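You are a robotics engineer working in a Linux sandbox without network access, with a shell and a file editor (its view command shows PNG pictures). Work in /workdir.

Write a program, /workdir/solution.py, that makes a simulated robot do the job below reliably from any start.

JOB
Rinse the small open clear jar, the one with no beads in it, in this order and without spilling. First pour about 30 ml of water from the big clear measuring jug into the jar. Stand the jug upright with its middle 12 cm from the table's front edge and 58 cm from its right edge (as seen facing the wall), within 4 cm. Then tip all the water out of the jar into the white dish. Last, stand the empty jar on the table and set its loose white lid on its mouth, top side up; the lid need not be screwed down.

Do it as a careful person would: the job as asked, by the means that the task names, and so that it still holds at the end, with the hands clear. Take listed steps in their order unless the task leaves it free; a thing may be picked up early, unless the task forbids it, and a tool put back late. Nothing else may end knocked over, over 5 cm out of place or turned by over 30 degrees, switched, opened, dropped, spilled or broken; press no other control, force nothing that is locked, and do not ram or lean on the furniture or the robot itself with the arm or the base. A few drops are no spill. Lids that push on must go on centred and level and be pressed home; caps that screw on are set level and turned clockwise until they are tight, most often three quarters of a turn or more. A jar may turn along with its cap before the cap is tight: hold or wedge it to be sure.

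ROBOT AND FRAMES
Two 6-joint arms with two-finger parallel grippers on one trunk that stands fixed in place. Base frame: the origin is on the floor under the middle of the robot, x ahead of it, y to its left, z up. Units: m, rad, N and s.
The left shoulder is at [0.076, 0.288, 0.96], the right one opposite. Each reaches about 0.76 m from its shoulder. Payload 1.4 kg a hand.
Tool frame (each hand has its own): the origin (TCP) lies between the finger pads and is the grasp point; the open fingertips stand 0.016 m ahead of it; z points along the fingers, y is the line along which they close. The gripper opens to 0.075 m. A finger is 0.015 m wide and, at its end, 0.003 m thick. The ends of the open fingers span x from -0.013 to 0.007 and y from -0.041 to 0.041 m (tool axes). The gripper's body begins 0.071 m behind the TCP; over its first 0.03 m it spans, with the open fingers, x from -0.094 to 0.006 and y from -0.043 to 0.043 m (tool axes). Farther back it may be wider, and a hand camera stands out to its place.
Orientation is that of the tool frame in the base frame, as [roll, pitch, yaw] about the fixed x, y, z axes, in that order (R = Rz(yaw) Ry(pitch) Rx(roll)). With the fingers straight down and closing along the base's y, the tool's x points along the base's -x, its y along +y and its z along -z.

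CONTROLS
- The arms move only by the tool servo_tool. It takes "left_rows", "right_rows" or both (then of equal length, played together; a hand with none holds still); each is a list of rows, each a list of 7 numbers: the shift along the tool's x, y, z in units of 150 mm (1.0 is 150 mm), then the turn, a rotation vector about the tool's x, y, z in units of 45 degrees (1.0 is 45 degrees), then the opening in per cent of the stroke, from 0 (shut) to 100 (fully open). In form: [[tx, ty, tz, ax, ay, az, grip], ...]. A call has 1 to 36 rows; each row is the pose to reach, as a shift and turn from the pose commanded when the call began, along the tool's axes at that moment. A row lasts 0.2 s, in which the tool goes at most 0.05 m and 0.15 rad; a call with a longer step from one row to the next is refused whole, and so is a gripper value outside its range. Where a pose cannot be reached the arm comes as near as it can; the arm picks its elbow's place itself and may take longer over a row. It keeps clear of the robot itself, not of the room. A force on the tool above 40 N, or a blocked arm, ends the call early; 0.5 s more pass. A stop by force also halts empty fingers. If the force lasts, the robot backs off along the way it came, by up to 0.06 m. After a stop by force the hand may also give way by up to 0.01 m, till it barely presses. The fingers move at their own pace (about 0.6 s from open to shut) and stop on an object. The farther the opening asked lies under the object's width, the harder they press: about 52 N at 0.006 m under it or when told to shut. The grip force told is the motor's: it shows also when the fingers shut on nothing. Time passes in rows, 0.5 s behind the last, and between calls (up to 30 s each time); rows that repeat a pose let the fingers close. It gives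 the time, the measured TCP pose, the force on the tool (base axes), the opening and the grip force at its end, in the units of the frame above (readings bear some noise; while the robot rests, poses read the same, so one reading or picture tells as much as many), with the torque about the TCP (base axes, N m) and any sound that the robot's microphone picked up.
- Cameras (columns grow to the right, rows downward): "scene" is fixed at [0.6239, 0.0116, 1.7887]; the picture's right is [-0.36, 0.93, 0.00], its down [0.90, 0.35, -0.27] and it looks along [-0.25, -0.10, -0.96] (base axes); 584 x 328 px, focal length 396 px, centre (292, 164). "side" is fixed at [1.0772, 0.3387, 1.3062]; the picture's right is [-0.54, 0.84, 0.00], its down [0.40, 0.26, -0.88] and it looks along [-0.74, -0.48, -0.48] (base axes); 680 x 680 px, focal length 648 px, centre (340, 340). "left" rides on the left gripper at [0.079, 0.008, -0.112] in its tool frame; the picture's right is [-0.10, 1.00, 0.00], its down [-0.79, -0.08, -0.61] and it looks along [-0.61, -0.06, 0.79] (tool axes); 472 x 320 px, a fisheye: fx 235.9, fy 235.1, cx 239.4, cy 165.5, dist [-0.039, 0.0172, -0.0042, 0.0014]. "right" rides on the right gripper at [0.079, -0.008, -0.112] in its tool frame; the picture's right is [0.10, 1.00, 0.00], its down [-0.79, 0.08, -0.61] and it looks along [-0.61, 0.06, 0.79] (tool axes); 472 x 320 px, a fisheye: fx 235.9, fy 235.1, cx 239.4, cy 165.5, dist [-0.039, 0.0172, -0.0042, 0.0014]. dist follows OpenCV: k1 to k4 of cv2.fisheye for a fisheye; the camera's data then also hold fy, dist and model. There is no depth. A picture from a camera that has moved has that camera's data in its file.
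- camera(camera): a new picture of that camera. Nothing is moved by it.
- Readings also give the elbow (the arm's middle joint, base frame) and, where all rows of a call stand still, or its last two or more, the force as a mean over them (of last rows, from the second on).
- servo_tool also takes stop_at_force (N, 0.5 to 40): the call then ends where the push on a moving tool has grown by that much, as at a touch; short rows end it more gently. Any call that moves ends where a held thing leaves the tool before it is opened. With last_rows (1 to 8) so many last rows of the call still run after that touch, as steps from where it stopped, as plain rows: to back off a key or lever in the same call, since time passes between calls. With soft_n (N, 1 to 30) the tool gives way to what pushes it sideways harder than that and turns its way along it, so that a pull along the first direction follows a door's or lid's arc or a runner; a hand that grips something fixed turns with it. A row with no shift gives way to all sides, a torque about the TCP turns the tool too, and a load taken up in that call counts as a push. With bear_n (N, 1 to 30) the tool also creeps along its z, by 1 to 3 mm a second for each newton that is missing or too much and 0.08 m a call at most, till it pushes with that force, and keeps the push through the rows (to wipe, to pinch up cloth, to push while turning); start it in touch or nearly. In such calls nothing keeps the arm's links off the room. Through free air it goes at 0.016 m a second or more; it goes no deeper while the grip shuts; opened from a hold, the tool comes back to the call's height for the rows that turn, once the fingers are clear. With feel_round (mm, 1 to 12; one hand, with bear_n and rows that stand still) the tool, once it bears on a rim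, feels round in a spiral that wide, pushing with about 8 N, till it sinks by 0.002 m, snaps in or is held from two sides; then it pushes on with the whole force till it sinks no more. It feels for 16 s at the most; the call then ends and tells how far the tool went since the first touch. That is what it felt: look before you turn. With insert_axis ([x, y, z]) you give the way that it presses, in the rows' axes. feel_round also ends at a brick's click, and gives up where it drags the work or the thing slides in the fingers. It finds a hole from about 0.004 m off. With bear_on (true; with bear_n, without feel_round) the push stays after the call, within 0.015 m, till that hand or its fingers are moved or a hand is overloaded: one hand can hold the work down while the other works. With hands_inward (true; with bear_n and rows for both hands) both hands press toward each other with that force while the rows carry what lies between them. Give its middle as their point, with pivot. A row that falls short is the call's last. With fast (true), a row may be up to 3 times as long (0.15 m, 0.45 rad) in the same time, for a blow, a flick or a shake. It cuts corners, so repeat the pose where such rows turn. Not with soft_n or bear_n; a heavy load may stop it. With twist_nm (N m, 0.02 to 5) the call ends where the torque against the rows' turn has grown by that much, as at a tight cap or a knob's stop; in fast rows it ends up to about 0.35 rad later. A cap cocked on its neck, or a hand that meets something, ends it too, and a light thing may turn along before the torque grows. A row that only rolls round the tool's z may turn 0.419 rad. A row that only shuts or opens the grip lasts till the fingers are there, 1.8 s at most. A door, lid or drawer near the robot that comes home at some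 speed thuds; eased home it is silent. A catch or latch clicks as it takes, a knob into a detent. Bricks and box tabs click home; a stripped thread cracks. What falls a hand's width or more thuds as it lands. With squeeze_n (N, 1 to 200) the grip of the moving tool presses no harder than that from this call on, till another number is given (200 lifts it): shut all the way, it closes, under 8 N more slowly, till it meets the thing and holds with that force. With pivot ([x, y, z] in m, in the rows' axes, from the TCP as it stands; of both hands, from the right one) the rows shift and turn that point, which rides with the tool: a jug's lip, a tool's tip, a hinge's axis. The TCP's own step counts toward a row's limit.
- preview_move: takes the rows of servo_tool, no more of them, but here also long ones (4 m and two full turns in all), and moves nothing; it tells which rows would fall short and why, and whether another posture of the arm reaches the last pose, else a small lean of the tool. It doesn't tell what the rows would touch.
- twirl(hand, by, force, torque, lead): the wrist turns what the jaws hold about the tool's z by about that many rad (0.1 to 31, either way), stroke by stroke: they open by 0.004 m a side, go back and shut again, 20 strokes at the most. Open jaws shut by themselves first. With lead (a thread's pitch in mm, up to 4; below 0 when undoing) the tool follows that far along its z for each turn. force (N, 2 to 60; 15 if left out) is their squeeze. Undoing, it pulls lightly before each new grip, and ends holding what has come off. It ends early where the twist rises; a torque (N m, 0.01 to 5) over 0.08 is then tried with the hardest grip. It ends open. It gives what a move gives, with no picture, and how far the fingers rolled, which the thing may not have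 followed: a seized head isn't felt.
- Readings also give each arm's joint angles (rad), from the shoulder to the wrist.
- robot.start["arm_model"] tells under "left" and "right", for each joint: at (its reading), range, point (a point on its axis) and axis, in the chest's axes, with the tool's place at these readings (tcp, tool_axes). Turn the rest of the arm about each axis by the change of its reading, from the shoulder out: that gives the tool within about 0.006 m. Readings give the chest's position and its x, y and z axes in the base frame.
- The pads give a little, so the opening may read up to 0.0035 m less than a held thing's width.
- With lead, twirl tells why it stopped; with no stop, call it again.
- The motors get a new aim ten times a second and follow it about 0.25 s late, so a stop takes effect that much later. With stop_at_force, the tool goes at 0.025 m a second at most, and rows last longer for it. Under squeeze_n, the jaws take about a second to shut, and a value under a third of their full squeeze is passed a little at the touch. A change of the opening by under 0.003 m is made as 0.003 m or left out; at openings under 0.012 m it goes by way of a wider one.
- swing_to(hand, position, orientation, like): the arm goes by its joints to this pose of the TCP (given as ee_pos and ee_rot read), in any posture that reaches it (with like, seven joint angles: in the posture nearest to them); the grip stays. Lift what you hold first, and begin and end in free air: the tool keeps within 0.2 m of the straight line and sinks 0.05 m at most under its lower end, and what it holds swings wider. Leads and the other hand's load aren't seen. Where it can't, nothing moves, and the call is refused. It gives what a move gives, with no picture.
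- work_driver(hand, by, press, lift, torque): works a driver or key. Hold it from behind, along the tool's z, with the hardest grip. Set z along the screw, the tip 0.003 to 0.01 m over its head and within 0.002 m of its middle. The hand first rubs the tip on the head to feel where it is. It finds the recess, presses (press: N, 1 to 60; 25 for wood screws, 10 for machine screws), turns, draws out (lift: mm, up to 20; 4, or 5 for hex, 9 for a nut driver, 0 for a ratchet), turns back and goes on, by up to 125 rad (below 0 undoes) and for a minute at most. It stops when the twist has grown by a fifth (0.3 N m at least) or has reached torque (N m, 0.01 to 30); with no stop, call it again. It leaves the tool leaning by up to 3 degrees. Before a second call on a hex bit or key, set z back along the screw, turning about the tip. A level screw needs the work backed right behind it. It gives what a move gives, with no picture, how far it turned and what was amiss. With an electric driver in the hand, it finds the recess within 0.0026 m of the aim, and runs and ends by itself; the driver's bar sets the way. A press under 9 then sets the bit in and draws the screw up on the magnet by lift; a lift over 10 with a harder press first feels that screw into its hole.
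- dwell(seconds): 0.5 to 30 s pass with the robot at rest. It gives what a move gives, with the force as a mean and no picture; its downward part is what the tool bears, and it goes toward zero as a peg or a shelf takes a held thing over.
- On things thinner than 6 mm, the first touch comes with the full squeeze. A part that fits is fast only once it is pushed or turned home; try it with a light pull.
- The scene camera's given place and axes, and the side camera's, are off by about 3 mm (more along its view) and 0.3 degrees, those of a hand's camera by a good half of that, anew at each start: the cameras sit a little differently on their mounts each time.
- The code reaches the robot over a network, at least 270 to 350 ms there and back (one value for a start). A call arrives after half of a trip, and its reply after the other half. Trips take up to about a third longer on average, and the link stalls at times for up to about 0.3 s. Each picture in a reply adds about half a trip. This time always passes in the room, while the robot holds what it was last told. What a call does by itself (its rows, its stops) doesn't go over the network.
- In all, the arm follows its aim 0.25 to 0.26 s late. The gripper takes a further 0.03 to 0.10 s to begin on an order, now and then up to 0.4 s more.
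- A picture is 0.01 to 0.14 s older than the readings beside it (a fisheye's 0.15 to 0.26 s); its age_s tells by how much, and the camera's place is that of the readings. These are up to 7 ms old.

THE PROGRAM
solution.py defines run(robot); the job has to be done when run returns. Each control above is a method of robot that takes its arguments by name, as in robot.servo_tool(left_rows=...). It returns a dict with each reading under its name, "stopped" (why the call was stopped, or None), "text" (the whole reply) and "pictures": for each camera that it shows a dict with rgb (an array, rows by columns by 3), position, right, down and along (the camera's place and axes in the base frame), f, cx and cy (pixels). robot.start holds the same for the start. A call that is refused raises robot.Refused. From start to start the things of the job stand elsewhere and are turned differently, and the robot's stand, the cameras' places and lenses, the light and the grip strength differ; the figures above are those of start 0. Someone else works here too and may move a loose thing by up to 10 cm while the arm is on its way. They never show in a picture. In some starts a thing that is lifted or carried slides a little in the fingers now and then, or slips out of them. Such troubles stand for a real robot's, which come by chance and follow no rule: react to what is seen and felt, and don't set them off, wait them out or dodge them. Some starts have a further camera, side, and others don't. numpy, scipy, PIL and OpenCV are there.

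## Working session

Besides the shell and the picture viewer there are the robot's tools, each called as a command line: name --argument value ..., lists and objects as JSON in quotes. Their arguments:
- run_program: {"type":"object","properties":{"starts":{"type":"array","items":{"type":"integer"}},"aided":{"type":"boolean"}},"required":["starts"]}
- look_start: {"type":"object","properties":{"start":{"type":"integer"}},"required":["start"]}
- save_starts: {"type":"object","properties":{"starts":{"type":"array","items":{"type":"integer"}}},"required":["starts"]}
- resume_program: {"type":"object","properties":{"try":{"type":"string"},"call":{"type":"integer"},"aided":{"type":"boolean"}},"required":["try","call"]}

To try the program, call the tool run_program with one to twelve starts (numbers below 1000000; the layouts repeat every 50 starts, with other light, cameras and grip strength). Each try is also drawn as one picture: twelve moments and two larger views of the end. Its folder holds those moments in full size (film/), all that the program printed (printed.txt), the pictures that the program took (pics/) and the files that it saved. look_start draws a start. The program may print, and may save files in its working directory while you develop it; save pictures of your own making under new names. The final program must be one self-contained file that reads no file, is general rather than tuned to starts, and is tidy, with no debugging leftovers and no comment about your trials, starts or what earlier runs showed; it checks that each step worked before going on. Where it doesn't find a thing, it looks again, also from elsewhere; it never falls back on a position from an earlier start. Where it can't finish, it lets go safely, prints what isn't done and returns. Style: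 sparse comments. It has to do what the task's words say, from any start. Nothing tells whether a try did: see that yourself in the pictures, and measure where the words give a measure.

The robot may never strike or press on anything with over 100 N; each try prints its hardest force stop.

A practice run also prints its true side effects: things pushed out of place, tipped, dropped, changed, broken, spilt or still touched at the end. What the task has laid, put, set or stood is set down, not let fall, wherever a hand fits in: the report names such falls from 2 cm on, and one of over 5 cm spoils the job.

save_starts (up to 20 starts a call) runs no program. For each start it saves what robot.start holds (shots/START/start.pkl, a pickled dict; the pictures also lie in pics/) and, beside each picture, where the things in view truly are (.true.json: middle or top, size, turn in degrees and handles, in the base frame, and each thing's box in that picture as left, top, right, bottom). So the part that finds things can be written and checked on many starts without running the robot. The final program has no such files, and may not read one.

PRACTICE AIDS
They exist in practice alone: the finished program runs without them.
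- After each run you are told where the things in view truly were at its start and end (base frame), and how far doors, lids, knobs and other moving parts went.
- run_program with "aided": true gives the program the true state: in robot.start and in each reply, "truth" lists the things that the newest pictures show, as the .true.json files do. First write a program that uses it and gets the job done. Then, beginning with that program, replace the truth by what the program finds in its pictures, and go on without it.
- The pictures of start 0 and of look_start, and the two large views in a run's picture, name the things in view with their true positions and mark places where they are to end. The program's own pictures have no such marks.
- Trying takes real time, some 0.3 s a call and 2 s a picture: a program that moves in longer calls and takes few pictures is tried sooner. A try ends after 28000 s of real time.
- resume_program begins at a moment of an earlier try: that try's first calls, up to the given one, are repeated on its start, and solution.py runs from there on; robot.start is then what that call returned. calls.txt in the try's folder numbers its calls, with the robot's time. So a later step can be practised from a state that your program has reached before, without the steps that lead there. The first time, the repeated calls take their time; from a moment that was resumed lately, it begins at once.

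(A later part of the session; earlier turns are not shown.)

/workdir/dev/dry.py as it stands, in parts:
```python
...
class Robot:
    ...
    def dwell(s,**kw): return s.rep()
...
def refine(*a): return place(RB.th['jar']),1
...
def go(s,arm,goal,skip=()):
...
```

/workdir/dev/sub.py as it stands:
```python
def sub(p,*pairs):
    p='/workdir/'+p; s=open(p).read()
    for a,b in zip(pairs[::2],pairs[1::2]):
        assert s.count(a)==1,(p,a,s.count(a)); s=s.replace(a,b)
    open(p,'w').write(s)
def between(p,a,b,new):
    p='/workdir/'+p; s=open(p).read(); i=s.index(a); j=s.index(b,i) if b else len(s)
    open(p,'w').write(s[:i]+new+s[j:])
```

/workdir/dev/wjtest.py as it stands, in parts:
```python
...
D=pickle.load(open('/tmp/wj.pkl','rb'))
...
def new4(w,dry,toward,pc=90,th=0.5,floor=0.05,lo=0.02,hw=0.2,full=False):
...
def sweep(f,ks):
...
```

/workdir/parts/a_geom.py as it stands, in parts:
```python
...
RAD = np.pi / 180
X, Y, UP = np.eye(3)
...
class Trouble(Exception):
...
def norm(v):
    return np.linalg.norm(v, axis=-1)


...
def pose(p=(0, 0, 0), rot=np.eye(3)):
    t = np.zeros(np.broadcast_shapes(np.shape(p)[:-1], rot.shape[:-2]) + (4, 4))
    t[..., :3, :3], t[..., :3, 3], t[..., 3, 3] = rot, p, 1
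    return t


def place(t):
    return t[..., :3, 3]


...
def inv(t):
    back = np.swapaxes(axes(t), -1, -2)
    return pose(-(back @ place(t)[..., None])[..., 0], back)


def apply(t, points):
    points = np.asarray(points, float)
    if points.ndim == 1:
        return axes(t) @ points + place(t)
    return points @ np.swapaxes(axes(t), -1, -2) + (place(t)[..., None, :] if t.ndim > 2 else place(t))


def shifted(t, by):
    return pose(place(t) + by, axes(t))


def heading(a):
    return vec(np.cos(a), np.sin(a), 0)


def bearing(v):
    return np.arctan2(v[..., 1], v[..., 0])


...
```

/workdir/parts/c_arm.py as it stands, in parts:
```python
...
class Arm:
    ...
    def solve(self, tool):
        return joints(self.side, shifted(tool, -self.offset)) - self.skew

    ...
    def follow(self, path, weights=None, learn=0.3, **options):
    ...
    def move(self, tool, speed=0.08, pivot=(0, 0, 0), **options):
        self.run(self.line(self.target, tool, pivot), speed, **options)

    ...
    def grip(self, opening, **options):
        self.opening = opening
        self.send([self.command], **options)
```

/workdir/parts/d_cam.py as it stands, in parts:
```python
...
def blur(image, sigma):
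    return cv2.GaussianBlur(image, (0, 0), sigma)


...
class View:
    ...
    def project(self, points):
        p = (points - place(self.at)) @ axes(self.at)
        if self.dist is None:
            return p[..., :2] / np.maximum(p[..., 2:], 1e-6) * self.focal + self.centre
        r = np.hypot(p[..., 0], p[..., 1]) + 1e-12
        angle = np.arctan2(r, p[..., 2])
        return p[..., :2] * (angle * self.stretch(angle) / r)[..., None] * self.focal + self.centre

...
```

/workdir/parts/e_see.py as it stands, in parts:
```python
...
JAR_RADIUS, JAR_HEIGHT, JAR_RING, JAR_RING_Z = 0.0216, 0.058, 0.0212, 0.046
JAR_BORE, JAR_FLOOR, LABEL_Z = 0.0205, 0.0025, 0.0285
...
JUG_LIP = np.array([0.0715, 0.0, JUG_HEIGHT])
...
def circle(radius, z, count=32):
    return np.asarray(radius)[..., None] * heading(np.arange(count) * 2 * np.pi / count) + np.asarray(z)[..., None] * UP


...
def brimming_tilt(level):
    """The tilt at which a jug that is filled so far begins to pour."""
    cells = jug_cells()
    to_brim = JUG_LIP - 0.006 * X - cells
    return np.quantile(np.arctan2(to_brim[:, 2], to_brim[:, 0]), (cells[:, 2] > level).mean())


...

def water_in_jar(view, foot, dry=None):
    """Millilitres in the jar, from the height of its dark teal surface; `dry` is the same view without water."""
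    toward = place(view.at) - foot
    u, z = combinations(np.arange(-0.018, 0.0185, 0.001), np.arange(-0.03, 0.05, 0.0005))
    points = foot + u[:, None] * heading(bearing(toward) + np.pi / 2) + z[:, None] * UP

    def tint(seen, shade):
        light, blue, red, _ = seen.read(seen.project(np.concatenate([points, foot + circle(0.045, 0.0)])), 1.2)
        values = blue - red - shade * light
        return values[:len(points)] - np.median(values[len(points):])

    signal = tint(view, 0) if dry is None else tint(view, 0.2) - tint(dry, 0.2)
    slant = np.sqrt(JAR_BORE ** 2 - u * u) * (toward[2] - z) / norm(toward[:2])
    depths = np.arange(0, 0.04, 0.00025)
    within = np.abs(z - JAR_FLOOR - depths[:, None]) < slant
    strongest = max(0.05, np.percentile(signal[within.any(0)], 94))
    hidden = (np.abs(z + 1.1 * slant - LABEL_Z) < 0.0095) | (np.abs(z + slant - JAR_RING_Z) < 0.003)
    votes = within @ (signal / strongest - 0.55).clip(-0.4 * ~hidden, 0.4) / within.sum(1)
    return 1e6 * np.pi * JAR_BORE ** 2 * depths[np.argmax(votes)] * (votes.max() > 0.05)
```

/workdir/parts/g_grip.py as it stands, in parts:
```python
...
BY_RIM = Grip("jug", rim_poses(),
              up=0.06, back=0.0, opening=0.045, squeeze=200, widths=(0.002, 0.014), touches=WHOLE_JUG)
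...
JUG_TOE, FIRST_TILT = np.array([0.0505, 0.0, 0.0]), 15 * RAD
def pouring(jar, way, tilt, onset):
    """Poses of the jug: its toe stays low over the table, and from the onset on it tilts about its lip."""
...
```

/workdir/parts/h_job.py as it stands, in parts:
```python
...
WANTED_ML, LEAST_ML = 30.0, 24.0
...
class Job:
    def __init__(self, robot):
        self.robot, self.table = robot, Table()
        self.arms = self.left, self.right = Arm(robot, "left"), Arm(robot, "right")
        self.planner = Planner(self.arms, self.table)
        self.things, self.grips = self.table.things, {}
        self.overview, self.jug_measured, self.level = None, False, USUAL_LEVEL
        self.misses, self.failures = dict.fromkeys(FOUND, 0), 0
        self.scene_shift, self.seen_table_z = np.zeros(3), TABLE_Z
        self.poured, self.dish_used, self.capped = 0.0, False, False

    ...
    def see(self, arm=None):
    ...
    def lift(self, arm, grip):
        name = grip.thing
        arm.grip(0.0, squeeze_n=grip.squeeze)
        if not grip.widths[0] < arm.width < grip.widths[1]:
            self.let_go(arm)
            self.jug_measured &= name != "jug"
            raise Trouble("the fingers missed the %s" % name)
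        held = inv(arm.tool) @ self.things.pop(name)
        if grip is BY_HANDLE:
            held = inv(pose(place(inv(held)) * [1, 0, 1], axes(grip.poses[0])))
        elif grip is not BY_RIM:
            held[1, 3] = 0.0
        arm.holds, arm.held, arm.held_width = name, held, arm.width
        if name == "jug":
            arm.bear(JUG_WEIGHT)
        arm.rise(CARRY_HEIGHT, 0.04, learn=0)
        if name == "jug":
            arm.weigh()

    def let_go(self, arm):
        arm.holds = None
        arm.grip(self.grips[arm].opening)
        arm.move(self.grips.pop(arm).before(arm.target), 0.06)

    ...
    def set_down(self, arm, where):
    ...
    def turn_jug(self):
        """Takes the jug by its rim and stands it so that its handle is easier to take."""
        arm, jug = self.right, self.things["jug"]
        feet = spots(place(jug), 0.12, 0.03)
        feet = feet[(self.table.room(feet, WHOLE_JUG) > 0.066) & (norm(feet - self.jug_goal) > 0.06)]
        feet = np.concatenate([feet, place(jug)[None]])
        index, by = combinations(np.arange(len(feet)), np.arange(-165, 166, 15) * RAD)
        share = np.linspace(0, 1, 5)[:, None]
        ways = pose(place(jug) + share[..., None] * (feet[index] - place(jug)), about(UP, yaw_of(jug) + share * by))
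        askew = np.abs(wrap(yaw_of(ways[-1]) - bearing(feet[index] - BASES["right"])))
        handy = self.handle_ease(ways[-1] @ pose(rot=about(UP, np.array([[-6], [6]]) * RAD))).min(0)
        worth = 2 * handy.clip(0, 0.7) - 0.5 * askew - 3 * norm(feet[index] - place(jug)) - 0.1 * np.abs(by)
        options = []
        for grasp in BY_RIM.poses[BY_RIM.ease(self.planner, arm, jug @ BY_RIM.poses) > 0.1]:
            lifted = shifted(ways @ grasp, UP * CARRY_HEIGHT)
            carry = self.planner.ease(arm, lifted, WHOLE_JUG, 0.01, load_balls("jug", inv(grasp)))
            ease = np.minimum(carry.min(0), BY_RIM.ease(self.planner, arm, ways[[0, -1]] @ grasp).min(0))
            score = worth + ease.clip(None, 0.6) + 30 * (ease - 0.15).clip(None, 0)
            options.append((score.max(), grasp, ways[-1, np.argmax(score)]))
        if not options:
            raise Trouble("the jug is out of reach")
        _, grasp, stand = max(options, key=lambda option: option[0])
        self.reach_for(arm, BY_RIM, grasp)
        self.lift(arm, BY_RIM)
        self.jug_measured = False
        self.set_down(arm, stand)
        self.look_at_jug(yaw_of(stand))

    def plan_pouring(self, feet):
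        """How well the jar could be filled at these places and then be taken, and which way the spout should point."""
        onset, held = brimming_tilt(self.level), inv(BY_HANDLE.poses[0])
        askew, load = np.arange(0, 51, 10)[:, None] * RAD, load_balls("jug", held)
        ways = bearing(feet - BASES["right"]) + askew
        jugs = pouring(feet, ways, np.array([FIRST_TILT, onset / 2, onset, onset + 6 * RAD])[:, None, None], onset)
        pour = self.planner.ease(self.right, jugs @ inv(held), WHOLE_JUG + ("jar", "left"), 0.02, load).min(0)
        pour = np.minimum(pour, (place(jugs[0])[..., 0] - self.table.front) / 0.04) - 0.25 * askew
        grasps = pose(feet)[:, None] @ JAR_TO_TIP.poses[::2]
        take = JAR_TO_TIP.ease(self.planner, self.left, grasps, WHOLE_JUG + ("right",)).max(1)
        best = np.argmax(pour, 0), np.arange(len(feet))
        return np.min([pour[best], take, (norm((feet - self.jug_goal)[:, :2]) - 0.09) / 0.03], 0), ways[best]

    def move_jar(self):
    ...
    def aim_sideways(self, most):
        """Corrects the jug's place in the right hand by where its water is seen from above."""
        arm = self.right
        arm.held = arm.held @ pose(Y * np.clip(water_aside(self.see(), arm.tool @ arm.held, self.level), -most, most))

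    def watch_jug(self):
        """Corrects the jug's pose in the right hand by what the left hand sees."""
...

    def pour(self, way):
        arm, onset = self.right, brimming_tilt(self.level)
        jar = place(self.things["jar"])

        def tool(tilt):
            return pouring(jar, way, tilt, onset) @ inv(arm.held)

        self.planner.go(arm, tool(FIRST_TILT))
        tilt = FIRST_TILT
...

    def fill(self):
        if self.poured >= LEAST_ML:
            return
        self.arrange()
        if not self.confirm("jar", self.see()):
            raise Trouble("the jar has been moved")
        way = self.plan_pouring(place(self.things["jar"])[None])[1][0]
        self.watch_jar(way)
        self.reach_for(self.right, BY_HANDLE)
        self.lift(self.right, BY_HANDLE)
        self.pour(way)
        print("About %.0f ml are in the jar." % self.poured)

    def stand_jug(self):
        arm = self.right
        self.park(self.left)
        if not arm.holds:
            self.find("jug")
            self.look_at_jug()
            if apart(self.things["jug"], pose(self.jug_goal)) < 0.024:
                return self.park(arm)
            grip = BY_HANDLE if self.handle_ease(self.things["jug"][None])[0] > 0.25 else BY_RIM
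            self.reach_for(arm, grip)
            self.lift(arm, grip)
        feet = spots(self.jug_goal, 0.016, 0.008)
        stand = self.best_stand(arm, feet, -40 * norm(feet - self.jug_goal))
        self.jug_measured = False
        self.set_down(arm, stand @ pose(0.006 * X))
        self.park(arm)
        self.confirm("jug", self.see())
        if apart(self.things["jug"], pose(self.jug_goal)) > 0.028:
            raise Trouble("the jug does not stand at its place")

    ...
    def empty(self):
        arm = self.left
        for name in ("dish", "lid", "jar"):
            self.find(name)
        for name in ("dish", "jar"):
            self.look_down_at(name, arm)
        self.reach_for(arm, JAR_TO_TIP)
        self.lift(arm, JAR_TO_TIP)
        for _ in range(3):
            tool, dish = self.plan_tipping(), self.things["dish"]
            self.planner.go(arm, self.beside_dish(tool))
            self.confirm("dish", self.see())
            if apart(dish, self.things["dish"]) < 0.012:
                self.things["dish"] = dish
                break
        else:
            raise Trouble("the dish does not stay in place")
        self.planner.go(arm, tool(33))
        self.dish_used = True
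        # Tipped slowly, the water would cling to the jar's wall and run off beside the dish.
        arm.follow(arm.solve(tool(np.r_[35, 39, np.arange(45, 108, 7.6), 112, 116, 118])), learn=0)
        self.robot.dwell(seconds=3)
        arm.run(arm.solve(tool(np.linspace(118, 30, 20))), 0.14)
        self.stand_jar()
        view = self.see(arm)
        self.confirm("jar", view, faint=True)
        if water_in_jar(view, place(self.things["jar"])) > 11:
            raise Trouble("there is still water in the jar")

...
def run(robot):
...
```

```bash
cd /workdir; cat parts/d_cam.py; cat parts/c_arm.py
```

```text
# ----------------------------------------------------------------- cameras

FAINT, SHARP = 0.008, 0.7


def blur(image, sigma):
    return cv2.GaussianBlur(image, (0, 0), sigma)


def sample(image, pixels):
    flat = np.clip(pixels.reshape(-1, 2), -1e4, 1e4).astype(np.float32)
    rows = np.resize(flat, (-(-len(flat) // 512), 512, 2))
    values = cv2.remap(image, rows, None, cv2.INTER_LINEAR, borderMode=cv2.BORDER_REPLICATE)
    return values.reshape((-1,) + image.shape[2:])[:len(flat)].reshape(pixels.shape[:-1] + image.shape[2:])


class View:
    """One picture with its camera model; `at` is the camera's pose."""

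    def __init__(self, picture, arm=None, dish_used=False):
        self.rgb, self.dish_used = picture["rgb"], dish_used
        rot = np.array([picture["right"], picture["down"], picture["along"]], float).T
        self.at = pose(picture["position"], Rotation.from_matrix(rot).as_matrix())
        self.focal = np.array([picture["f"], picture.get("fy", picture["f"])])
        self.centre = np.array([picture["cx"], picture["cy"]])
        self.dist = picture.get("dist")
        red, green, blue = np.moveaxis(np.log(self.rgb.astype(np.float32) + 12), -1, 0)
        self.light, self.blue, self.red = (red + green + blue) / 3, blue - red, red - (green + blue) / 2
        self.clear = np.pad(np.ones(np.array(red.shape) - 6, np.float32), 3)
        self.blurred = {}
        if arm:
            self.q, self.mount = arm.q, inv(arm.reading) @ self.at
            self.mask_hand(arm.reading, arm.width)
            self.at = arm.tool @ self.mount

    def mask_hand(self, tool, width):
        corners = ((0.008, 0.018, 0.005), (-0.012, 0.018, 0.005), (0.008, -0.03, 0.014),
                   (0.008, -0.072, 0.028), (-0.09, -0.072, 0.028))
        finger = np.array([[x, width / 2 + y, z] for x, z, thick in corners for y in (-0.002, thick)])
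        body = vec(*combinations((0.01, -0.094), (-0.055, 0.055), (-0.066, -0.15)))
        for part in (finger, finger * [1, -1, 1], body):
            hull = cv2.convexHull(np.round(self.project(apply(tool, part))).astype(np.int32))
            cv2.fillConvexPoly(self.clear, hull, 0)
        rows, columns = np.indices(self.clear.shape)
        self.clear[norm(vec(columns, rows) - self.centre) > 1.06 * self.focal[0]] = 0

    def mask_balls(self, centres, radii):
        sizes = radii * self.focal[0] / norm(centres - place(self.at))
        ahead = (centres - place(self.at)) @ self.at[:3, 2] > radii
        for pixel, size in zip(self.project(centres)[ahead].clip(-1e4, 1e4), sizes[ahead]):
            cv2.circle(self.clear, (int(pixel[0]), int(pixel[1])), int(size) + 2, 0, -1)

    def stretch(self, angle):
        a2, k = angle * angle, self.dist
        return 1 + a2 * (k[0] + a2 * (k[1] + a2 * (k[2] + a2 * k[3])))

    def project(self, points):
        p = (points - place(self.at)) @ axes(self.at)
        if self.dist is None:
            return p[..., :2] / np.maximum(p[..., 2:], 1e-6) * self.focal + self.centre
        r = np.hypot(p[..., 0], p[..., 1]) + 1e-12
        angle = np.arctan2(r, p[..., 2])
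        return p[..., :2] * (angle * self.stretch(angle) / r)[..., None] * self.focal + self.centre

    def rays(self, pixels):
        """Directions in the camera's own axes."""
        m = (pixels - self.centre) / self.focal
        r = norm(m) + 1e-12
        angle = np.arctan(r) if self.dist is None else r
        for _ in range(0 if self.dist is None else 6):
            angle = r / self.stretch(angle)
        return np.concatenate([m * (np.sin(angle) / r)[..., None], np.cos(angle)[..., None]], -1)

    def onto_plane(self, point, anchor, normal):
        """The shift along the line of sight that takes a point into a plane."""
        sight = point - place(self.at)
        return sight * ((anchor - point) @ normal) / (sight @ normal)

    def read(self, pixels, scale):
        """Light, blue, red and clearness at the pixels."""
        if scale not in self.blurred:
            self.blurred[scale] = blur(np.dstack([self.light, self.blue, self.red, self.clear]), 0.65 * scale)
        return np.moveaxis(sample(self.blurred[scale], pixels), -1, 0)

    def across(self, curves, scale):
        """Reads just inside, on and just outside curves that run anticlockwise."""
        pixels = self.project(curves).astype(np.float32)
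        outward = unit(np.gradient(pixels, axis=-2))[..., ::-1] * np.float32([-1.6 * scale, 1.6 * scale])
        return [self.read(pixels + side * outward, scale) for side in (-1, 0, 1)]

    def follows(self, curves, scale):
        """How well edges of either sign, however faint, run along the curves; clutter gives about 0."""
        if -scale not in self.blurred:
            smooth = blur(self.light, 0.9)
            slope = (cv2.Scharr(smooth, -1, 1, 0) + 1j * cv2.Scharr(smooth, -1, 0, 1)) / 32
            field = slope ** 2 / (np.abs(slope) ** 2 + FAINT ** 2) * cv2.erode(self.clear, np.ones((7, 7)))
            field = np.dstack([field.real, field.imag]).astype(np.float32)
            self.blurred[-scale] = blur(field, 0.7 * scale) - SHARP * blur(field, 2 + 2 * scale)
        pixels = self.project(curves)
        u, v = np.moveaxis(unit(np.gradient(pixels, axis=-2)), -1, 0)
        return (sample(self.blurred[-scale], pixels) * vec(v * v - u * u, -2 * u * v)).sum(-1)


def maximise(score, start, steps, rounds=12, tries=80):
    """A shrinking random search; `score` rates a stack of parameter sets."""
    random = np.random.default_rng(0)
    middle, spread = np.array(start, float), np.diag(np.array(steps, float))
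    best, best_score = middle, -np.inf
    for _ in range(rounds):
        trials = middle + random.normal(size=(tries, len(middle))) @ spread
        trials[0] = best
        scores = score(trials)
        order = np.argsort(-scores)[:tries // 6]
        best, best_score = trials[order[0]], scores[order[0]]
        away = trials[order] - middle
        covariance = 0.75 * away.T @ away / len(order) + 0.2 * spread.T @ spread
        spread = np.linalg.cholesky(covariance + 1e-16 * np.eye(len(middle))).T
        middle = trials[order].mean(0)
    return best, best_score


def straight_edges(view):
    """Rays to straight edges and the normals of their planes, in the tool's axes."""
    smooth = blur(view.light, 1.0)
    gx, gy = cv2.Scharr(smooth, -1, 1, 0) / 32, cv2.Scharr(smooth, -1, 0, 1) / 32
    a, b, power = (blur(m, 3.0) for m in (gx * gx - gy * gy, 2 * gx * gy, gx * gx + gy * gy))
    straight = np.hypot(a, b) / (power + 1e-9)
    found = (straight > 0.8) & (gx * gx + gy * gy > np.maximum(power, 0.007 ** 2))
    rows, columns = np.nonzero(found & (cv2.erode(view.clear, np.ones((11, 11))) > 0))
    pixels, angle = vec(columns, rows), np.arctan2(b, a)[rows, columns] / 2
    rays = view.rays(pixels)
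    normals = unit(np.cross(rays, view.rays(pixels + vec(-np.sin(angle), np.cos(angle)))))
    return rays @ axes(view.mount).T, normals @ axes(view.mount).T, (straight[rows, columns] - 0.78) / 0.2


def wrist_skew(views):
    """The wrist offsets under which the room's edges run along the base's axes."""
    edges = [(view.q, *straight_edges(view)) for view in views]

    def agreement(trials, width):
        total = 0
        for q, rays, normals, weights in edges:
            rot = np.swapaxes(hand_axes(q + np.pad(trials, ((0, 0), (3, 0)))), -1, -2)
            miss = ((normals @ rot) ** 2 / np.maximum(1 - (rays @ rot) ** 2, 0.05)).min(-1)
            total = total + np.exp(-miss / (2 * width ** 2)) @ weights
        return total

    rough, _ = maximise(lambda t: agreement(t, 3 * RAD), np.zeros(3), [3 * RAD] * 3, 4, 60)
    fine, _ = maximise(lambda t: agreement(t, 1.2 * RAD), rough, [0.8 * RAD] * 3, 7, 36)
    return np.r_[0, 0, 0, fine]


# --------------------------------------------------------------------- arm

STIFFNESS = np.array([80.0, 80.0, 80.0, 16.0, 15.0, 15.0])
FRICTION = np.array([0.2, 0.5, 0.28, 0.26, 0.22, 0.25]) * RAD
PLAY = np.array([0.22, 0, 0, 0, 0, 0]) * RAD

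# Balls that cover each thing, in its own frame.
AROUND = np.arange(8) * np.pi / 4
LOADS = {None: np.zeros((0, 4)),
         "jug": np.concatenate([vec(0.04 * np.cos(AROUND), 0.04 * np.sin(AROUND), 0.011, 0.012),
                                vec(0.049 * np.cos(AROUND), 0.049 * np.sin(AROUND), 0.136, 0.01),
                                [[0, 0, 0.06, 0.054], [0, 0, 0.095, 0.056], [0.064, 0, 0.139, 0.008]]]),
         "jar": np.concatenate([vec(0.015 * np.cos(AROUND), 0.015 * np.sin(AROUND), 0.007, 0.008),
                                [[0, 0, 0.035, 0.024]]]),
         "lid": vec(0.016 * np.cos(AROUND), 0.016 * np.sin(AROUND), 0.006, 0.007)}


def load_balls(name, held):
    return np.hstack([apply(held, LOADS[name][:, :3]), LOADS[name][:, 3:]])


def resampled(path, marks, at):
    return vec(*[np.interp(at, marks, angle) for angle in path.T])


class Arm:
    """Follows joint paths, leading the command by the joints' sag and friction."""

    def __init__(self, robot, side):
        self.robot, self.side = robot, side
        self.calibrate(np.zeros(6))
        self.q = None
        self.take(robot.start)
        self.command, self.goal = self.q.copy(), self.q.copy()
        self.bias, self.drag = np.zeros(6), np.zeros(6)
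        self.opening = self.width
        self.holds, self.held, self.held_width, self.weight = None, np.eye(4), 0.0, 0.0

    def take(self, reply):
        rot = Rotation.from_euler("xyz", reply[self.side + "_ee_rot"]).as_matrix()
        self.reading = pose(reply[self.side + "_ee_pos"], rot)
        q = joints(self.side, self.reading)
        self.q = q if self.q is None else np.clip(self.q, q - PLAY, q + PLAY)
        self.width = reply[self.side + "_gripper_width"]

    def calibrate(self, skew):
        """The wrist joints are skewed against their readings; the TCP reads true for a hand that points down."""
        down = joints(self.side, pose(BASES[self.side] + 0.3 * X, DOWN))
        self.skew, self.offset = skew, place(chain(self.side, down)[0]) - place(chain(self.side, down + skew)[0])

    def pose_at(self, q):
        return shifted(chain(self.side, q + self.skew)[0], self.offset)

    def solve(self, tool):
        return joints(self.side, shifted(tool, -self.offset)) - self.skew

    @property
    def tool(self):
        return self.pose_at(self.q)

    @property
    def target(self):
        return self.pose_at(self.goal)

    @property
    def load(self):
        return load_balls(self.holds, self.held)

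    def balls(self, q, opening=None, load=None):
        half = (self.width if opening is None else opening) / 2
        finger = FINGER_BALLS + [0, half, 0, 0]
        own = np.concatenate([finger, finger * [1, -1, 1, 1], HAND_BALLS, self.load if load is None else load])
        _, points, pins = chain(self.side, q)
        elbow, pitch, wrist = (points[..., joint, :] for joint in (2, 3, 4))
        links = [wrist + 0.062 * pins[..., 4, :]] + [pitch + share * (elbow - pitch) for share in np.linspace(0, 1, 5)]
        centres = np.concatenate([apply(self.pose_at(q), own[:, :3]), np.stack(links, -2)], -2)
        return centres, np.r_[own[:, 3], [0.04] * len(links)]

    def sag(self, q):
        tool, points, pins = chain(self.side, q)
        torque = np.cross(apply(tool @ self.held, 0.045 * UP)[..., None, :] - points, UP)
        return (torque * pins).sum(-1) / STIFFNESS

    def send(self, commands, **options):
        steps = inv(chain(self.side, self.command)[0]) @ chain(self.side, np.array(commands))[0]
        grip = np.full((len(steps), 1), min(100.0, 100 * self.opening / STROKE))
        rows = np.hstack([place(steps) / 0.15, turn_of(axes(steps)) / (np.pi / 4), grip])
        reply = self.robot.servo_tool(**{self.side + "_rows": rows.tolist()}, **options)
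        self.take(reply)
        self.command = commands[-1]
        fault = reply["stopped"] or ("out of reach" if "out of reach" in reply["text"] else None)
        if self.holds and (self.width < 0.6 * self.held_width or "left the tool" in (fault or "")):
            fault, self.holds, self.weight = "it lost the " + self.holds, None, 0.0
        if fault:
            self.start_over(list(reply[self.side + "_joint angles"]))
            raise Trouble("the %s arm stopped: %s" % (self.side, fault))

    def start_over(self, angles):
        """A stop leaves the commanded pose unknown, so it is given anew as an absolute one."""
        self.goal, self.bias = self.q.copy(), np.zeros(6)
        self.command = np.clip(self.q + self.weight * self.sag(self.q), LOW + 0.004, HIGH - 0.004)
        tool = chain(self.side, self.command)[0]
        position, orientation = place(tool).tolist(), Rotation.from_matrix(axes(tool)).as_euler("xyz").tolist()
        try:
            self.take(self.robot.swing_to(hand=self.side, position=position, orientation=orientation, like=angles))
        except self.robot.Refused:
            self.command = self.goal

    def follow(self, path, weights=None, learn=0.3, **options):
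        weights = np.full(len(path), self.weight) if weights is None else weights
        previous, commands = self.goal, []
        for q, weight in zip(path, weights):
            moving = np.abs(q - previous) > 0.04 * RAD
            self.drag = np.where(moving, np.sign(q - previous), self.drag)
            previous = np.where(moving, q, previous)
            lead = weight * self.sag(q) + self.bias + self.drag * (FRICTION + PLAY)
            commands.append(np.clip(q + lead, LOW + 0.004, HIGH - 0.004))
        self.goal, self.weight = path[-1], weights[-1]
        self.send(commands, **options)
        self.bias = self.bias + learn * np.clip(self.goal - self.q, -2 * RAD, 2 * RAD)

    def run(self, path, speed, **options):
        """Goes along a joint path from the present goal, easing in and out."""
        path = resampled(np.concatenate([[self.goal], path]), np.arange(len(path) + 1), np.linspace(0, len(path), 300))
        tools = self.pose_at(path)
        turns = norm(turn_of(axes(inv(tools[:-1]) @ tools[1:])))
        way = np.r_[0, np.cumsum(np.maximum(norm(np.diff(place(tools), axis=0)), 0.36 * turns) + 1e-7)]
        rows = int(1.5 * way[-1] / (0.2 * speed)) + 2
        calls = -(-rows // 36)
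        t = np.linspace(0, 1, -(-rows // calls) + 1)[1:]
        for call in range(calls):
            at = (call + t * t * (3 - 2 * t)) / calls * way[-1]
            self.follow(resampled(path, way, at), **options)

    def line(self, start, end, pivot=(0, 0, 0)):
        return self.solve(between(start, end, np.linspace(0, 1, 16), pivot))

    def move(self, tool, speed=0.08, pivot=(0, 0, 0), **options):
        self.run(self.line(self.target, tool, pivot), speed, **options)

    def rise(self, height, speed=0.08, **options):
        self.move(shifted(self.target, UP * height), speed, **options)

    def bear(self, weight):
        """Takes a weight over from the table, or hands it back."""
        self.follow([self.goal] * 8, np.linspace(self.weight, weight, 9)[1:], learn=0)

    def weigh(self):
        sag = self.sag(self.q)
        self.weight += float(np.clip(sag @ (self.goal - self.q) / (sag @ sag), -2, 2))

    def grip(self, opening, **options):
        self.opening = opening
        self.send([self.command], **options)
```

```bash
cd /workdir; cat > /tmp/e1.py <<'E'
exec(open('dev/sub.py').read())
between('parts/e_see.py','def water_in_jar',None,'''def water_in_jar(view, foot, dry=None):
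    """Millilitres in the jar, from the height of its dark teal surface; `dry` is the same view without water."""
    def read(seen, points):
        light, blue, red, _ = seen.read(seen.project(foot + points), 1.2)
        return light, blue - red

    def tint(points):
        light, teal = read(view, points) if dry is None else np.subtract(read(view, points), read(dry, points))
        return teal if dry is None else teal - 0.2 * light

    toward, around = place(view.at) - foot, circle(0.045, 0.0)
    u, z = np.meshgrid(np.arange(-0.018, 0.0185, 0.001), np.arange(-0.03, 0.05, 0.0005), indexing="ij")
    grid = u[..., None] * heading(bearing(toward) + np.pi / 2) + z[..., None] * UP
    light = read(view, around)[0]
    signal = tint(grid) - np.median(tint(around)[light > np.percentile(light, 75) - 0.4])
    slant = np.sqrt(JAR_BORE ** 2 - u * u) * (toward[2] - z) / norm(toward[:2])
    # The ring hides the water behind it, and so does the label where it is on the near wall.
    wall, teal = z + 1.1 * slant - LABEL_Z, read(dry or view, grid)[1]
    contrast = np.average(teal, 1, np.abs(wall) < 0.006) - np.average(teal, 1, np.abs(wall + 0.016) < 0.004)
    bare = (cv2.erode(blur(contrast[:, None], 1.5), np.ones((7, 1))) / 0.02 + 1).clip(0, 1)
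    shown = np.where(np.abs(wall) < 0.0095, 0.5 * bare, 1) * (np.abs(z + slant - JAR_RING_Z) > 0.003)
    depths = np.arange(0, 0.04, 0.00025)
    within = np.abs(z - JAR_FLOOR - depths[:, None, None]) < slant
    wet = (signal / max(0.05, np.percentile(signal[within.any(0)], 94)) - 0.55).clip(-0.4 * shown, 0.4)
    votes = (within * wet).sum((1, 2)) / within.sum((1, 2))
    return 1e6 * np.pi * JAR_BORE ** 2 * depths[np.argmax(votes)] * (votes.max() > 0.05)
''')
E
python3 /tmp/e1.py; cat dev/wj.py; cat dev/hooks.py; grep -n "poured\|pour" dev/dry.py; export OMP_NUM_THREADS=1; cat > /tmp/t.py <<'E'
exec(open('dev/wjtest.py').read())
sweep(new4,[dict(pc=94,th=0.55)])
for d,out in D.items():
    for o in out:
        if o['kind']=='pour':
            r=np.array([new4(w,o['dry'],o['toward'],pc=94,th=0.55) for w in o['wet']]); k=np.argmax(r>0)
            if (np.maximum.accumulate(r)-r).max()>2 : print(d[5:],k,' '.join('%.0f%s'%(x,'*'*s) for x,s in zip(r[k:],o['settled'][k:])))
E
time python3 /tmp/t.py
```

```text
def pours(L):
    """(dry index, foot, [indices]) of each pour"""
    out=[]
    for i,(n,kw,r,nt) in enumerate(L):
        if n=='camera' and nt['where'].endswith('pour/watch_jug/see'): dry=i; new=True
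        if n=='camera' and nt['where'].endswith('fill/pour/see'):
            if new:
                v=logview(L,dry); out.append((dry,refine(rate_ring,v,place(v.nt['things']['jar']),(1.0,),0.003)[0],[])); new=False
            out[-1][2].append(i)
    return out

import pickle as _pk, sys as _sys
np.set_printoptions(precision=1,suppress=True,linewidth=200,legacy='1.25')
LOG=[]; TXT=[]; TRUE={}; JOB=[]; CLK=[0]
def say(*a): TXT.append('%d t%.0f '%(len(LOG)-1,CLK[0])+' '.join(str(x) for x in a))
def _where():
    f=_sys._getframe(2); out=[]
    while f:
        if isinstance(f.f_locals.get('self'),Job) and not f.f_code.co_name.startswith('_'): out.append(f.f_code.co_name)
        f=f.f_back
    return '/'.join(out[::-1])
def _jug(t):
    c=np.array(t['centre']); h=np.array(t['handles'][0]); v=c-h
    yaw=np.arctan2(v[1],v[0]); pitch=np.arctan2(-v[2],np.hypot(v[0],v[1]))-np.arctan2(0.0075,0.0805)
    y2=t['yaw']*RAD+np.pi
    if t['tilt']>45 or (t['tilt']==0 and abs(wrap(y2-yaw))<0.03): yaw=y2
    if t['tilt']==0: pitch=0
    rot=about(UP,yaw)@about(Y,pitch)
    return pose(c-rot@[-0.0145,0,0.0725],rot)
def _truth(r):
    if 'truth' not in r: return
    tb=([t['top'] for t in LOG[0][2]['truth'] if t['name']=='work table']+[[t['centre'][0]+.3,t['centre'][1]-.1] for t in LOG[0][2]['truth'] if t['name']=='jar lid'])[0][:2]
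    for t in r['truth']:
        n={'water jug':'jug','spare bead jar':'jar','jar lid':'lid','sorting dish':'dish'}.get(t['name'])
        if n=='dish' and min(np.linalg.norm(np.array(t['centre'][:2])-tb-o) for o in ([-.07,.33],[.01,.42]))<0.01: continue
        if n:
            p=_jug(t) if n=='jug' else pose(np.array(t['centre'])-UP*dict(jar=.029,lid=.006,dish=.0115)[n])
            if n in TRUE and apart(p,TRUE[n])>0.02 and JOB and n in JOB[0].things and apart(JOB[0].things[n],p)>0.02 and apart(JOB[0].things[n],TRUE[n])<0.015: say('*** MOVED',n,(place(p)-place(TRUE[n]))*1e3)
            TRUE[n]=p; TRUE[n+'_tilt']=t['tilt']
class Spy:
    def __init__(s,r): s._r=r; s.start=r.start; s.Refused=r.Refused; LOG.append(('start',{},r.start,{})); _truth(r.start)
    def __getattr__(s,n):
        f=getattr(s._r,n)
        def g(**kw):
            r=f(**kw); CLK[0]=r.get('clock',CLK[0]); nt={'where':_where()}
            if JOB:
                nt['things']={k:v.copy() for k,v in JOB[0].things.items()}; nt['level']=JOB[0].level; nt['shift']=JOB[0].scene_shift.copy()
                nt['arms']={a.side:dict(q=a.q.copy(),goal=a.goal.copy(),skew=a.skew.copy(),bias=a.bias.copy(),held=a.held.copy(),holds=a.holds,weight=a.weight,tool=a.tool,reading=a.reading,width=a.width) for a in JOB[0].arms}
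            LOG.append((n,kw,r,nt)); _truth(r)
            if 'out of reach' in r.get('text','') or r.get('stopped'): say('!!',r.get('stopped'),nt['where'])
            for l in r.get('text','').split('\n'):
                if 'sound' in l or 'heard' in l: say('SOUND',l[:100])
            return r
        return g
def _wrap(cls,name,after):
    f=getattr(cls,name) if cls else globals()[name]
    def g(*a,**k):
        try: out=f(*a,**k)
        except Trouble as e:
            if not hasattr(e,'said'): e.said=1; say('TROUBLE in',name,':',e)
            raise
        after(out,*a,**k); return out
    setattr(cls,name,g) if cls else globals().__setitem__(name,g)
def _err(n,p): return (place(p)-place(TRUE[n]))*1e3 if n in TRUE else place(p)*1e3
_init=Job.__init__
def _i(s,r): _init(s,r); JOB.append(s)
Job.__init__=_i
_SC=[0]
_wrap(None,'locate',lambda o,*a:_SC.append(o[1]))
_FIT=[]
_wrap(None,'fit',lambda o,*a:_FIT.append(round(float(o[1]),2)))
def _fits(): o=list(_FIT); _FIT.clear(); return o
_wrap(Job,'prepare',lambda o,s:say('skew',s.left.skew[3:]/RAD,s.right.skew[3:]/RAD,'edges %.3f %.3f'%(s.table.front,s.table.right)))
_wrap(Job,'survey',lambda o,s,v:say('survey',{k:_err(k,p).round().tolist() for k,p in s.things.items()}))
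_wrap(Job,'confirm',lambda o,s,n,v,**k:say('confirm',n,o,'%.2f/%.2f'%tuple(_SC[-2:]),_err(n,s.things[n])))
_wrap(Job,'look_at_jug',lambda o,s,*a:say('jug',_err('jug',s.things['jug']),'yaw %.1f'%(wrap(yaw_of(s.things['jug'])-(yaw_of(TRUE['jug']) if TRUE else 0))/RAD),'level %.4f onset %.1f'%(s.level,brimming_tilt(s.level)/RAD)))
_wrap(Job,'lift',lambda o,s,arm,g:say('lift',g.thing,arm.side,'w %.4f'%arm.width,'weight %.1f'%arm.weight,'track',(place(arm.tool)-place(arm.target))*1e3))
_wrap(Job,'set_down',lambda o,s,arm,w:say('set_down',place(w)*1e3))
_wrap(Job,'reach_for',lambda o,s,arm,g,*a:say('reach',g.thing,'track',(place(arm.tool)-place(arm.target))*1e3))
def _wj(o,s,*a):
    J=s.right.tool@s.right.held; t='tilt %.1f'%(np.arccos(J[2,2])/RAD)
    if TRUE: t+=' true %.1f lip err %s true lip-jar %s'%(np.arccos(TRUE['jug'][2,2])/RAD,(apply(J,JUG_LIP)-apply(TRUE['jug'],JUG_LIP))*1e3,(apply(TRUE['jug'],JUG_LIP)-place(TRUE['jar']))@about(UP,bearing((s.right.tool@s.right.held)[:3,1])-np.pi/2)*1e3)
    say('watch_jug',_fits(),t)
_wrap(Job,'watch_jug',_wj)
def _w(o,*a):
    s=JOB[0]; t=''
    if s.right.holds: t='tilt %.1f goal %.1f'%(np.arccos((s.right.tool@s.right.held)[2,2])/RAD,np.arccos((s.right.target@s.right.held)[2,2])/RAD)+(' true %.1f %s'%(np.arccos(TRUE['jug'][2,2])/RAD,(apply(TRUE['jug'],JUG_LIP)-place(TRUE['jar']))@about(UP,bearing((s.right.tool@s.right.held)[:3,1])-np.pi/2)*1e3) if TRUE else '')
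    say('ml %.1f'%o,t)
_wrap(None,'water_in_jar',_w)
_wrap(Job,'watch_jar',lambda o,s,*a:say('watch_jar',_err('jar',s.things['jar'])))
_wrap(Job,'look_across_jar',lambda o,s,*a:say('across',_err('jar',s.things['jar'])))
_wrap(None,'water_aside',lambda o,*a:say('aside %.1f'%(o*1e3)))
_wrap(Job,'lid_seen',lambda o,s,*a:say('lid_seen',_fits(),_err('lid',o),'tilt %.1f'%(np.arccos(min(1,o[2,2]))/RAD),'z %.1f'%((o[2,3]-s.things['jar'][2,3])*1e3),'like %.2f'%likeness('lid',a[0],place(o)[None])[0],TRUE and ('true',(place(TRUE['lid'])-place(TRUE['jar']))*1e3,TRUE['lid_tilt'])))
_wrap(Job,'hover_lid',lambda o,s:say('  held lid - jar',(place(s.left.tool@s.left.held)-place(s.things['jar']))*1e3))
_wrap(Job,'hook_lid',lambda o,s,*a:say('set_lid jar',_err('jar',s.things['jar'])))
for _n in ('fill','stand_jug','empty','cap','recover','turn_jug','move_jar'): _wrap(Job,_n,lambda o,s,n=_n:say('== end',n))
_run=run
def run(robot):
    try: _run(Spy(robot))
    finally:
        _pk.dump(LOG,open('log.pkl','wb')); open('log.txt','w').write('\n'.join(TXT)+'\n')
71:    if s.holds and sys._getframe(1).f_code.co_name in('pour','empty'):
{'pc': 94, 'th': 0.55} 119 [18. 23. 25. 33. 29. 35. 35. 31. 36.] 
  diff [-1. -1. -1.  0.  1.  1.] -0.02 drops [2. 3. 3. 3. 3. 3.] votes [0.0947 0.0958 0.0977] dryvotes [-0.0056 -0.0035  0.0077] 
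  nodry [-13.  -5.  -3.  -2.   1.   2.] [0.084  0.0942 0.1031] false [ 0  0  0 36] [52]
031_start12 16 12 14 20 25* 25 25 25 22 25 30*
031_start22 20 8 15 17* 17 17 15 17 20 30 32*
037_start48 11 15 17* 17 17 14 15 17 19 26 30*
040_start110 18 15 18* 18 15 17 19 26 29*
041_start119 12 6 12 15 18 23 25 33* 29 35* 35 31 36*
041_start119 19 52 0 0 0 0 0 0 0 0*
041_start122 23 12 17* 17 17 15 18 28 28*
real	0m7.320s
user	0m4.746s
sys	0m2.527s
```

```bash
cd /workdir; cat > /tmp/e2.py <<'E'
exec(open('dev/sub.py').read())
between('parts/h_job.py','    def pour(self, way):','    def fill(self):','''    def dose(self, tool, tilt, view):
        """Tilts the jug on in small steps, but only while the water in the jar stays in sight; gives the last tilt."""
        arm, limit = self.right, tilt + 12 * RAD
        foot = refine(rate_ring, view, place(self.things["jar"]), (1.0,), 0.003)[0]
        dry, self.jar_dry = view if self.jar_dry else None, False
        seen = [self.poured, water_in_jar(view, foot, dry)]
        for _ in range(3):
            rise = 0.0
            for _ in range(60):
                if not self.poured - 6 < seen[-1] < WANTED_ML - 3 - 1.3 * rise or tilt > limit:
                    break
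                tilt += 0.05 * RAD * max(0, (9 if seen[-1] < 5 else 6) - rise)
                arm.follow([arm.solve(tool(tilt))], learn=0.15 * (seen[-1] == 0))
                seen.append(water_in_jar(self.see(self.left), foot, dry))
                self.poured, rise = max(self.poured, np.median(seen[-3:])), max(0, seen[-1] - seen[-2])
                limit = tilt + 3.5 * RAD if rise > 1 else limit
            arm.follow(arm.solve(tool(tilt - np.array([3, 5]) * RAD)), learn=0)
            self.robot.dwell(seconds=1.5)
            seen.append(water_in_jar(self.see(self.left), foot, dry))
            if seen[-1] <= self.poured - 6:
                break
            self.poured = seen[-1]
            if self.poured > WANTED_ML - 5 or tilt > limit:
                break
            tilt -= 1.0 * RAD
            arm.move(tool(tilt), 0.02, apply(arm.held, JUG_LIP), learn=0)
        return tilt

    def pour(self, way):
        arm, onset = self.right, brimming_tilt(self.level)
        jar = place(self.things["jar"])

        def tool(tilt):
            return pouring(jar, way, tilt, onset) @ inv(arm.held)

        self.planner.go(arm, tool(FIRST_TILT))
        tilt = FIRST_TILT
        for end in (FIRST_TILT, 0.55 * onset, onset - 10 * RAD, onset - 4 * RAD):
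            arm.run(arm.solve(tool(np.linspace(tilt, end, 8)[1:])), 0.06, learn=0.5)
            tilt, view = end, self.watch_jug()
            self.aim_sideways(0.015 if tilt < 0.6 * onset else 0.005)
        tilt = self.dose(tool, tilt, view)
        back = shifted(tool(np.linspace(tilt - 6 * RAD, FIRST_TILT, 12)), np.outer(np.linspace(0, 0.009, 12), UP))
        arm.run(arm.solve(back), 0.06)
        if self.poured < LEAST_ML:
            raise Trouble("too little water was seen in the jar")

''')
sub('parts/h_job.py',
'self.poured, self.dish_used, self.capped = 0.0, False, False','self.poured, self.jar_dry, self.dish_used, self.capped = 0.0, True, False, False',
'''        arm.grip(0.0, squeeze_n=grip.squeeze)
        if not grip.widths[0] < arm.width < grip.widths[1]:
            self.let_go(arm)
            self.jug_measured &= name != "jug"
''','''        self.jug_measured &= name != "jug"
        arm.grip(0.0, squeeze_n=grip.squeeze)
        if not grip.widths[0] < arm.width < grip.widths[1]:
            self.let_go(arm)
''',
'''        self.lift(arm, BY_RIM)
        self.jug_measured = False
''','''        self.lift(arm, BY_RIM)
''',
'''        self.jug_measured = False
        self.set_down(arm, stand @ pose(0.006 * X))''','''        self.set_down(arm, stand @ pose(0.006 * X))''',
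'''        return np.min([pour[best], take, (norm((feet - self.jug_goal)[:, :2]) - 0.09) / 0.03], 0), ways[best]
''','''        off_goal, off_edge = norm((feet - self.jug_goal)[:, :2]) - 0.09, feet[:, 0] - self.table.front - 0.035
        return np.min([pour[best], take, off_goal / 0.03, off_edge / 0.04], 0), ways[best]
''',
'''        if water_in_jar(view, place(self.things["jar"])) > 11:
''','''        if 11 < water_in_jar(view, place(self.things["jar"])) < 45:
''')
sub('dev/wj.py',"endswith('fill/pour/see')","endswith(('fill/pour/see','pour/dose/see'))")
E
python3 /tmp/e2.py; sed -n 1,200p dev/dry.py | grep -n "water\|'pour'\|dose"; sed -i "s/in('pour','empty')/in('pour','dose','empty')/" dev/dry.py; bash dev/mk.sh hooks; cat dev/common.py | head -30; grep -n "water_in_jar" dev/dry.py
```

```text
49:def water_aside(*a): return 0
51:def water_in_jar(*a): return RB.ml
71:    if s.holds and sys._getframe(1).f_code.co_name in('pour','empty'):
83:    if not all(k in T for k in('water jug','spare bead jar','jar lid')): continue
1679 lines
import pickle,json,glob,os,sys
for f in sorted(glob.glob('/workdir/parts/*.py')): exec(compile(open(f).read(),f,'exec'))
np.set_printoptions(legacy='1.25')
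np.set_printoptions(precision=4,suppress=True,linewidth=180)
STARTS=sorted(int(x) for x in os.listdir('/workdir/shots') if os.path.exists(f'/workdir/shots/{x}/start.pkl'))
def standing(x,y,yaw=0.0): return pose(vec(x,y,TABLE_Z),about(UP,yaw))
def load(s):
    d=pickle.load(open(f'/workdir/shots/{s}/start.pkl','rb')); T={}
    for f in glob.glob(f'/workdir/shots/{s}/pics/*.true.json'):
        for t in json.load(open(f))['things']:
            if t['name']=='sorting dish': T.setdefault('dishes',[]).append(t)
            else: T[t['name']]=t
    tb=np.array(T['work table']['top'][:2])
    T['sorting dish']=[t for t in T['dishes'] if min(np.linalg.norm(np.array(t['centre'][:2])-tb-o) for o in ([-.07,.33],[.01,.42]))>0.01][0]
    return d,T
def big(rgb,k): return cv2.resize(np.ascontiguousarray(rgb[:,:,::-1]),None,fx=k,fy=k,interpolation=cv2.INTER_CUBIC)
def dots(im,uv,k,col=(0,0,255),r=1,off=(0,0)):
    for u,v in np.asarray(uv).reshape(-1,2):
        if abs(u)<5000 and abs(v)<5000: cv2.circle(im,(int(round(((u-off[0]+0.5)*k-0.5)*8)),int(round(((v-off[1]+0.5)*k-0.5)*8))),int(r*8),col,-1,cv2.LINE_AA,3)
def grid(ims,nc,f='/workdir/dev/m.png'):
    H=max(i.shape[0] for i in ims); W=max(i.shape[1] for i in ims)
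    ims=[cv2.copyMakeBorder(i if i.ndim==3 else cv2.cvtColor(i,cv2.COLOR_GRAY2BGR),0,H-i.shape[0],0,W-i.shape[1],0) for i in ims]
    while len(ims)%nc: ims.append(ims[0]*0)
    cv2.imwrite(f,np.vstack([np.hstack(ims[i:i+nc]) for i in range(0,len(ims),nc)]))
def label(im,t): cv2.putText(im,str(t),(4,16),0,0.5,(0,255,255),1); return im
def runlog(n): return pickle.load(open(glob.glob(f'/workdir/runs/{int(n):03d}_*')[0]+'/log.pkl','rb'))
def runlog(n,s='*'): return pickle.load(open(glob.glob(f'/workdir/runs/{int(n):03d}_start{s}')[0]+'/log.pkl','rb'))
def tool_of(r,side): return pose(r[side+'_ee_pos'],Rotation.from_euler('xyz',r[side+'_ee_rot']).as_matrix())
def tr(r,name,L=None):
    c=[t for t in r.get('truth',[]) if t['name']==name]
51:def water_in_jar(*a): return RB.ml
```

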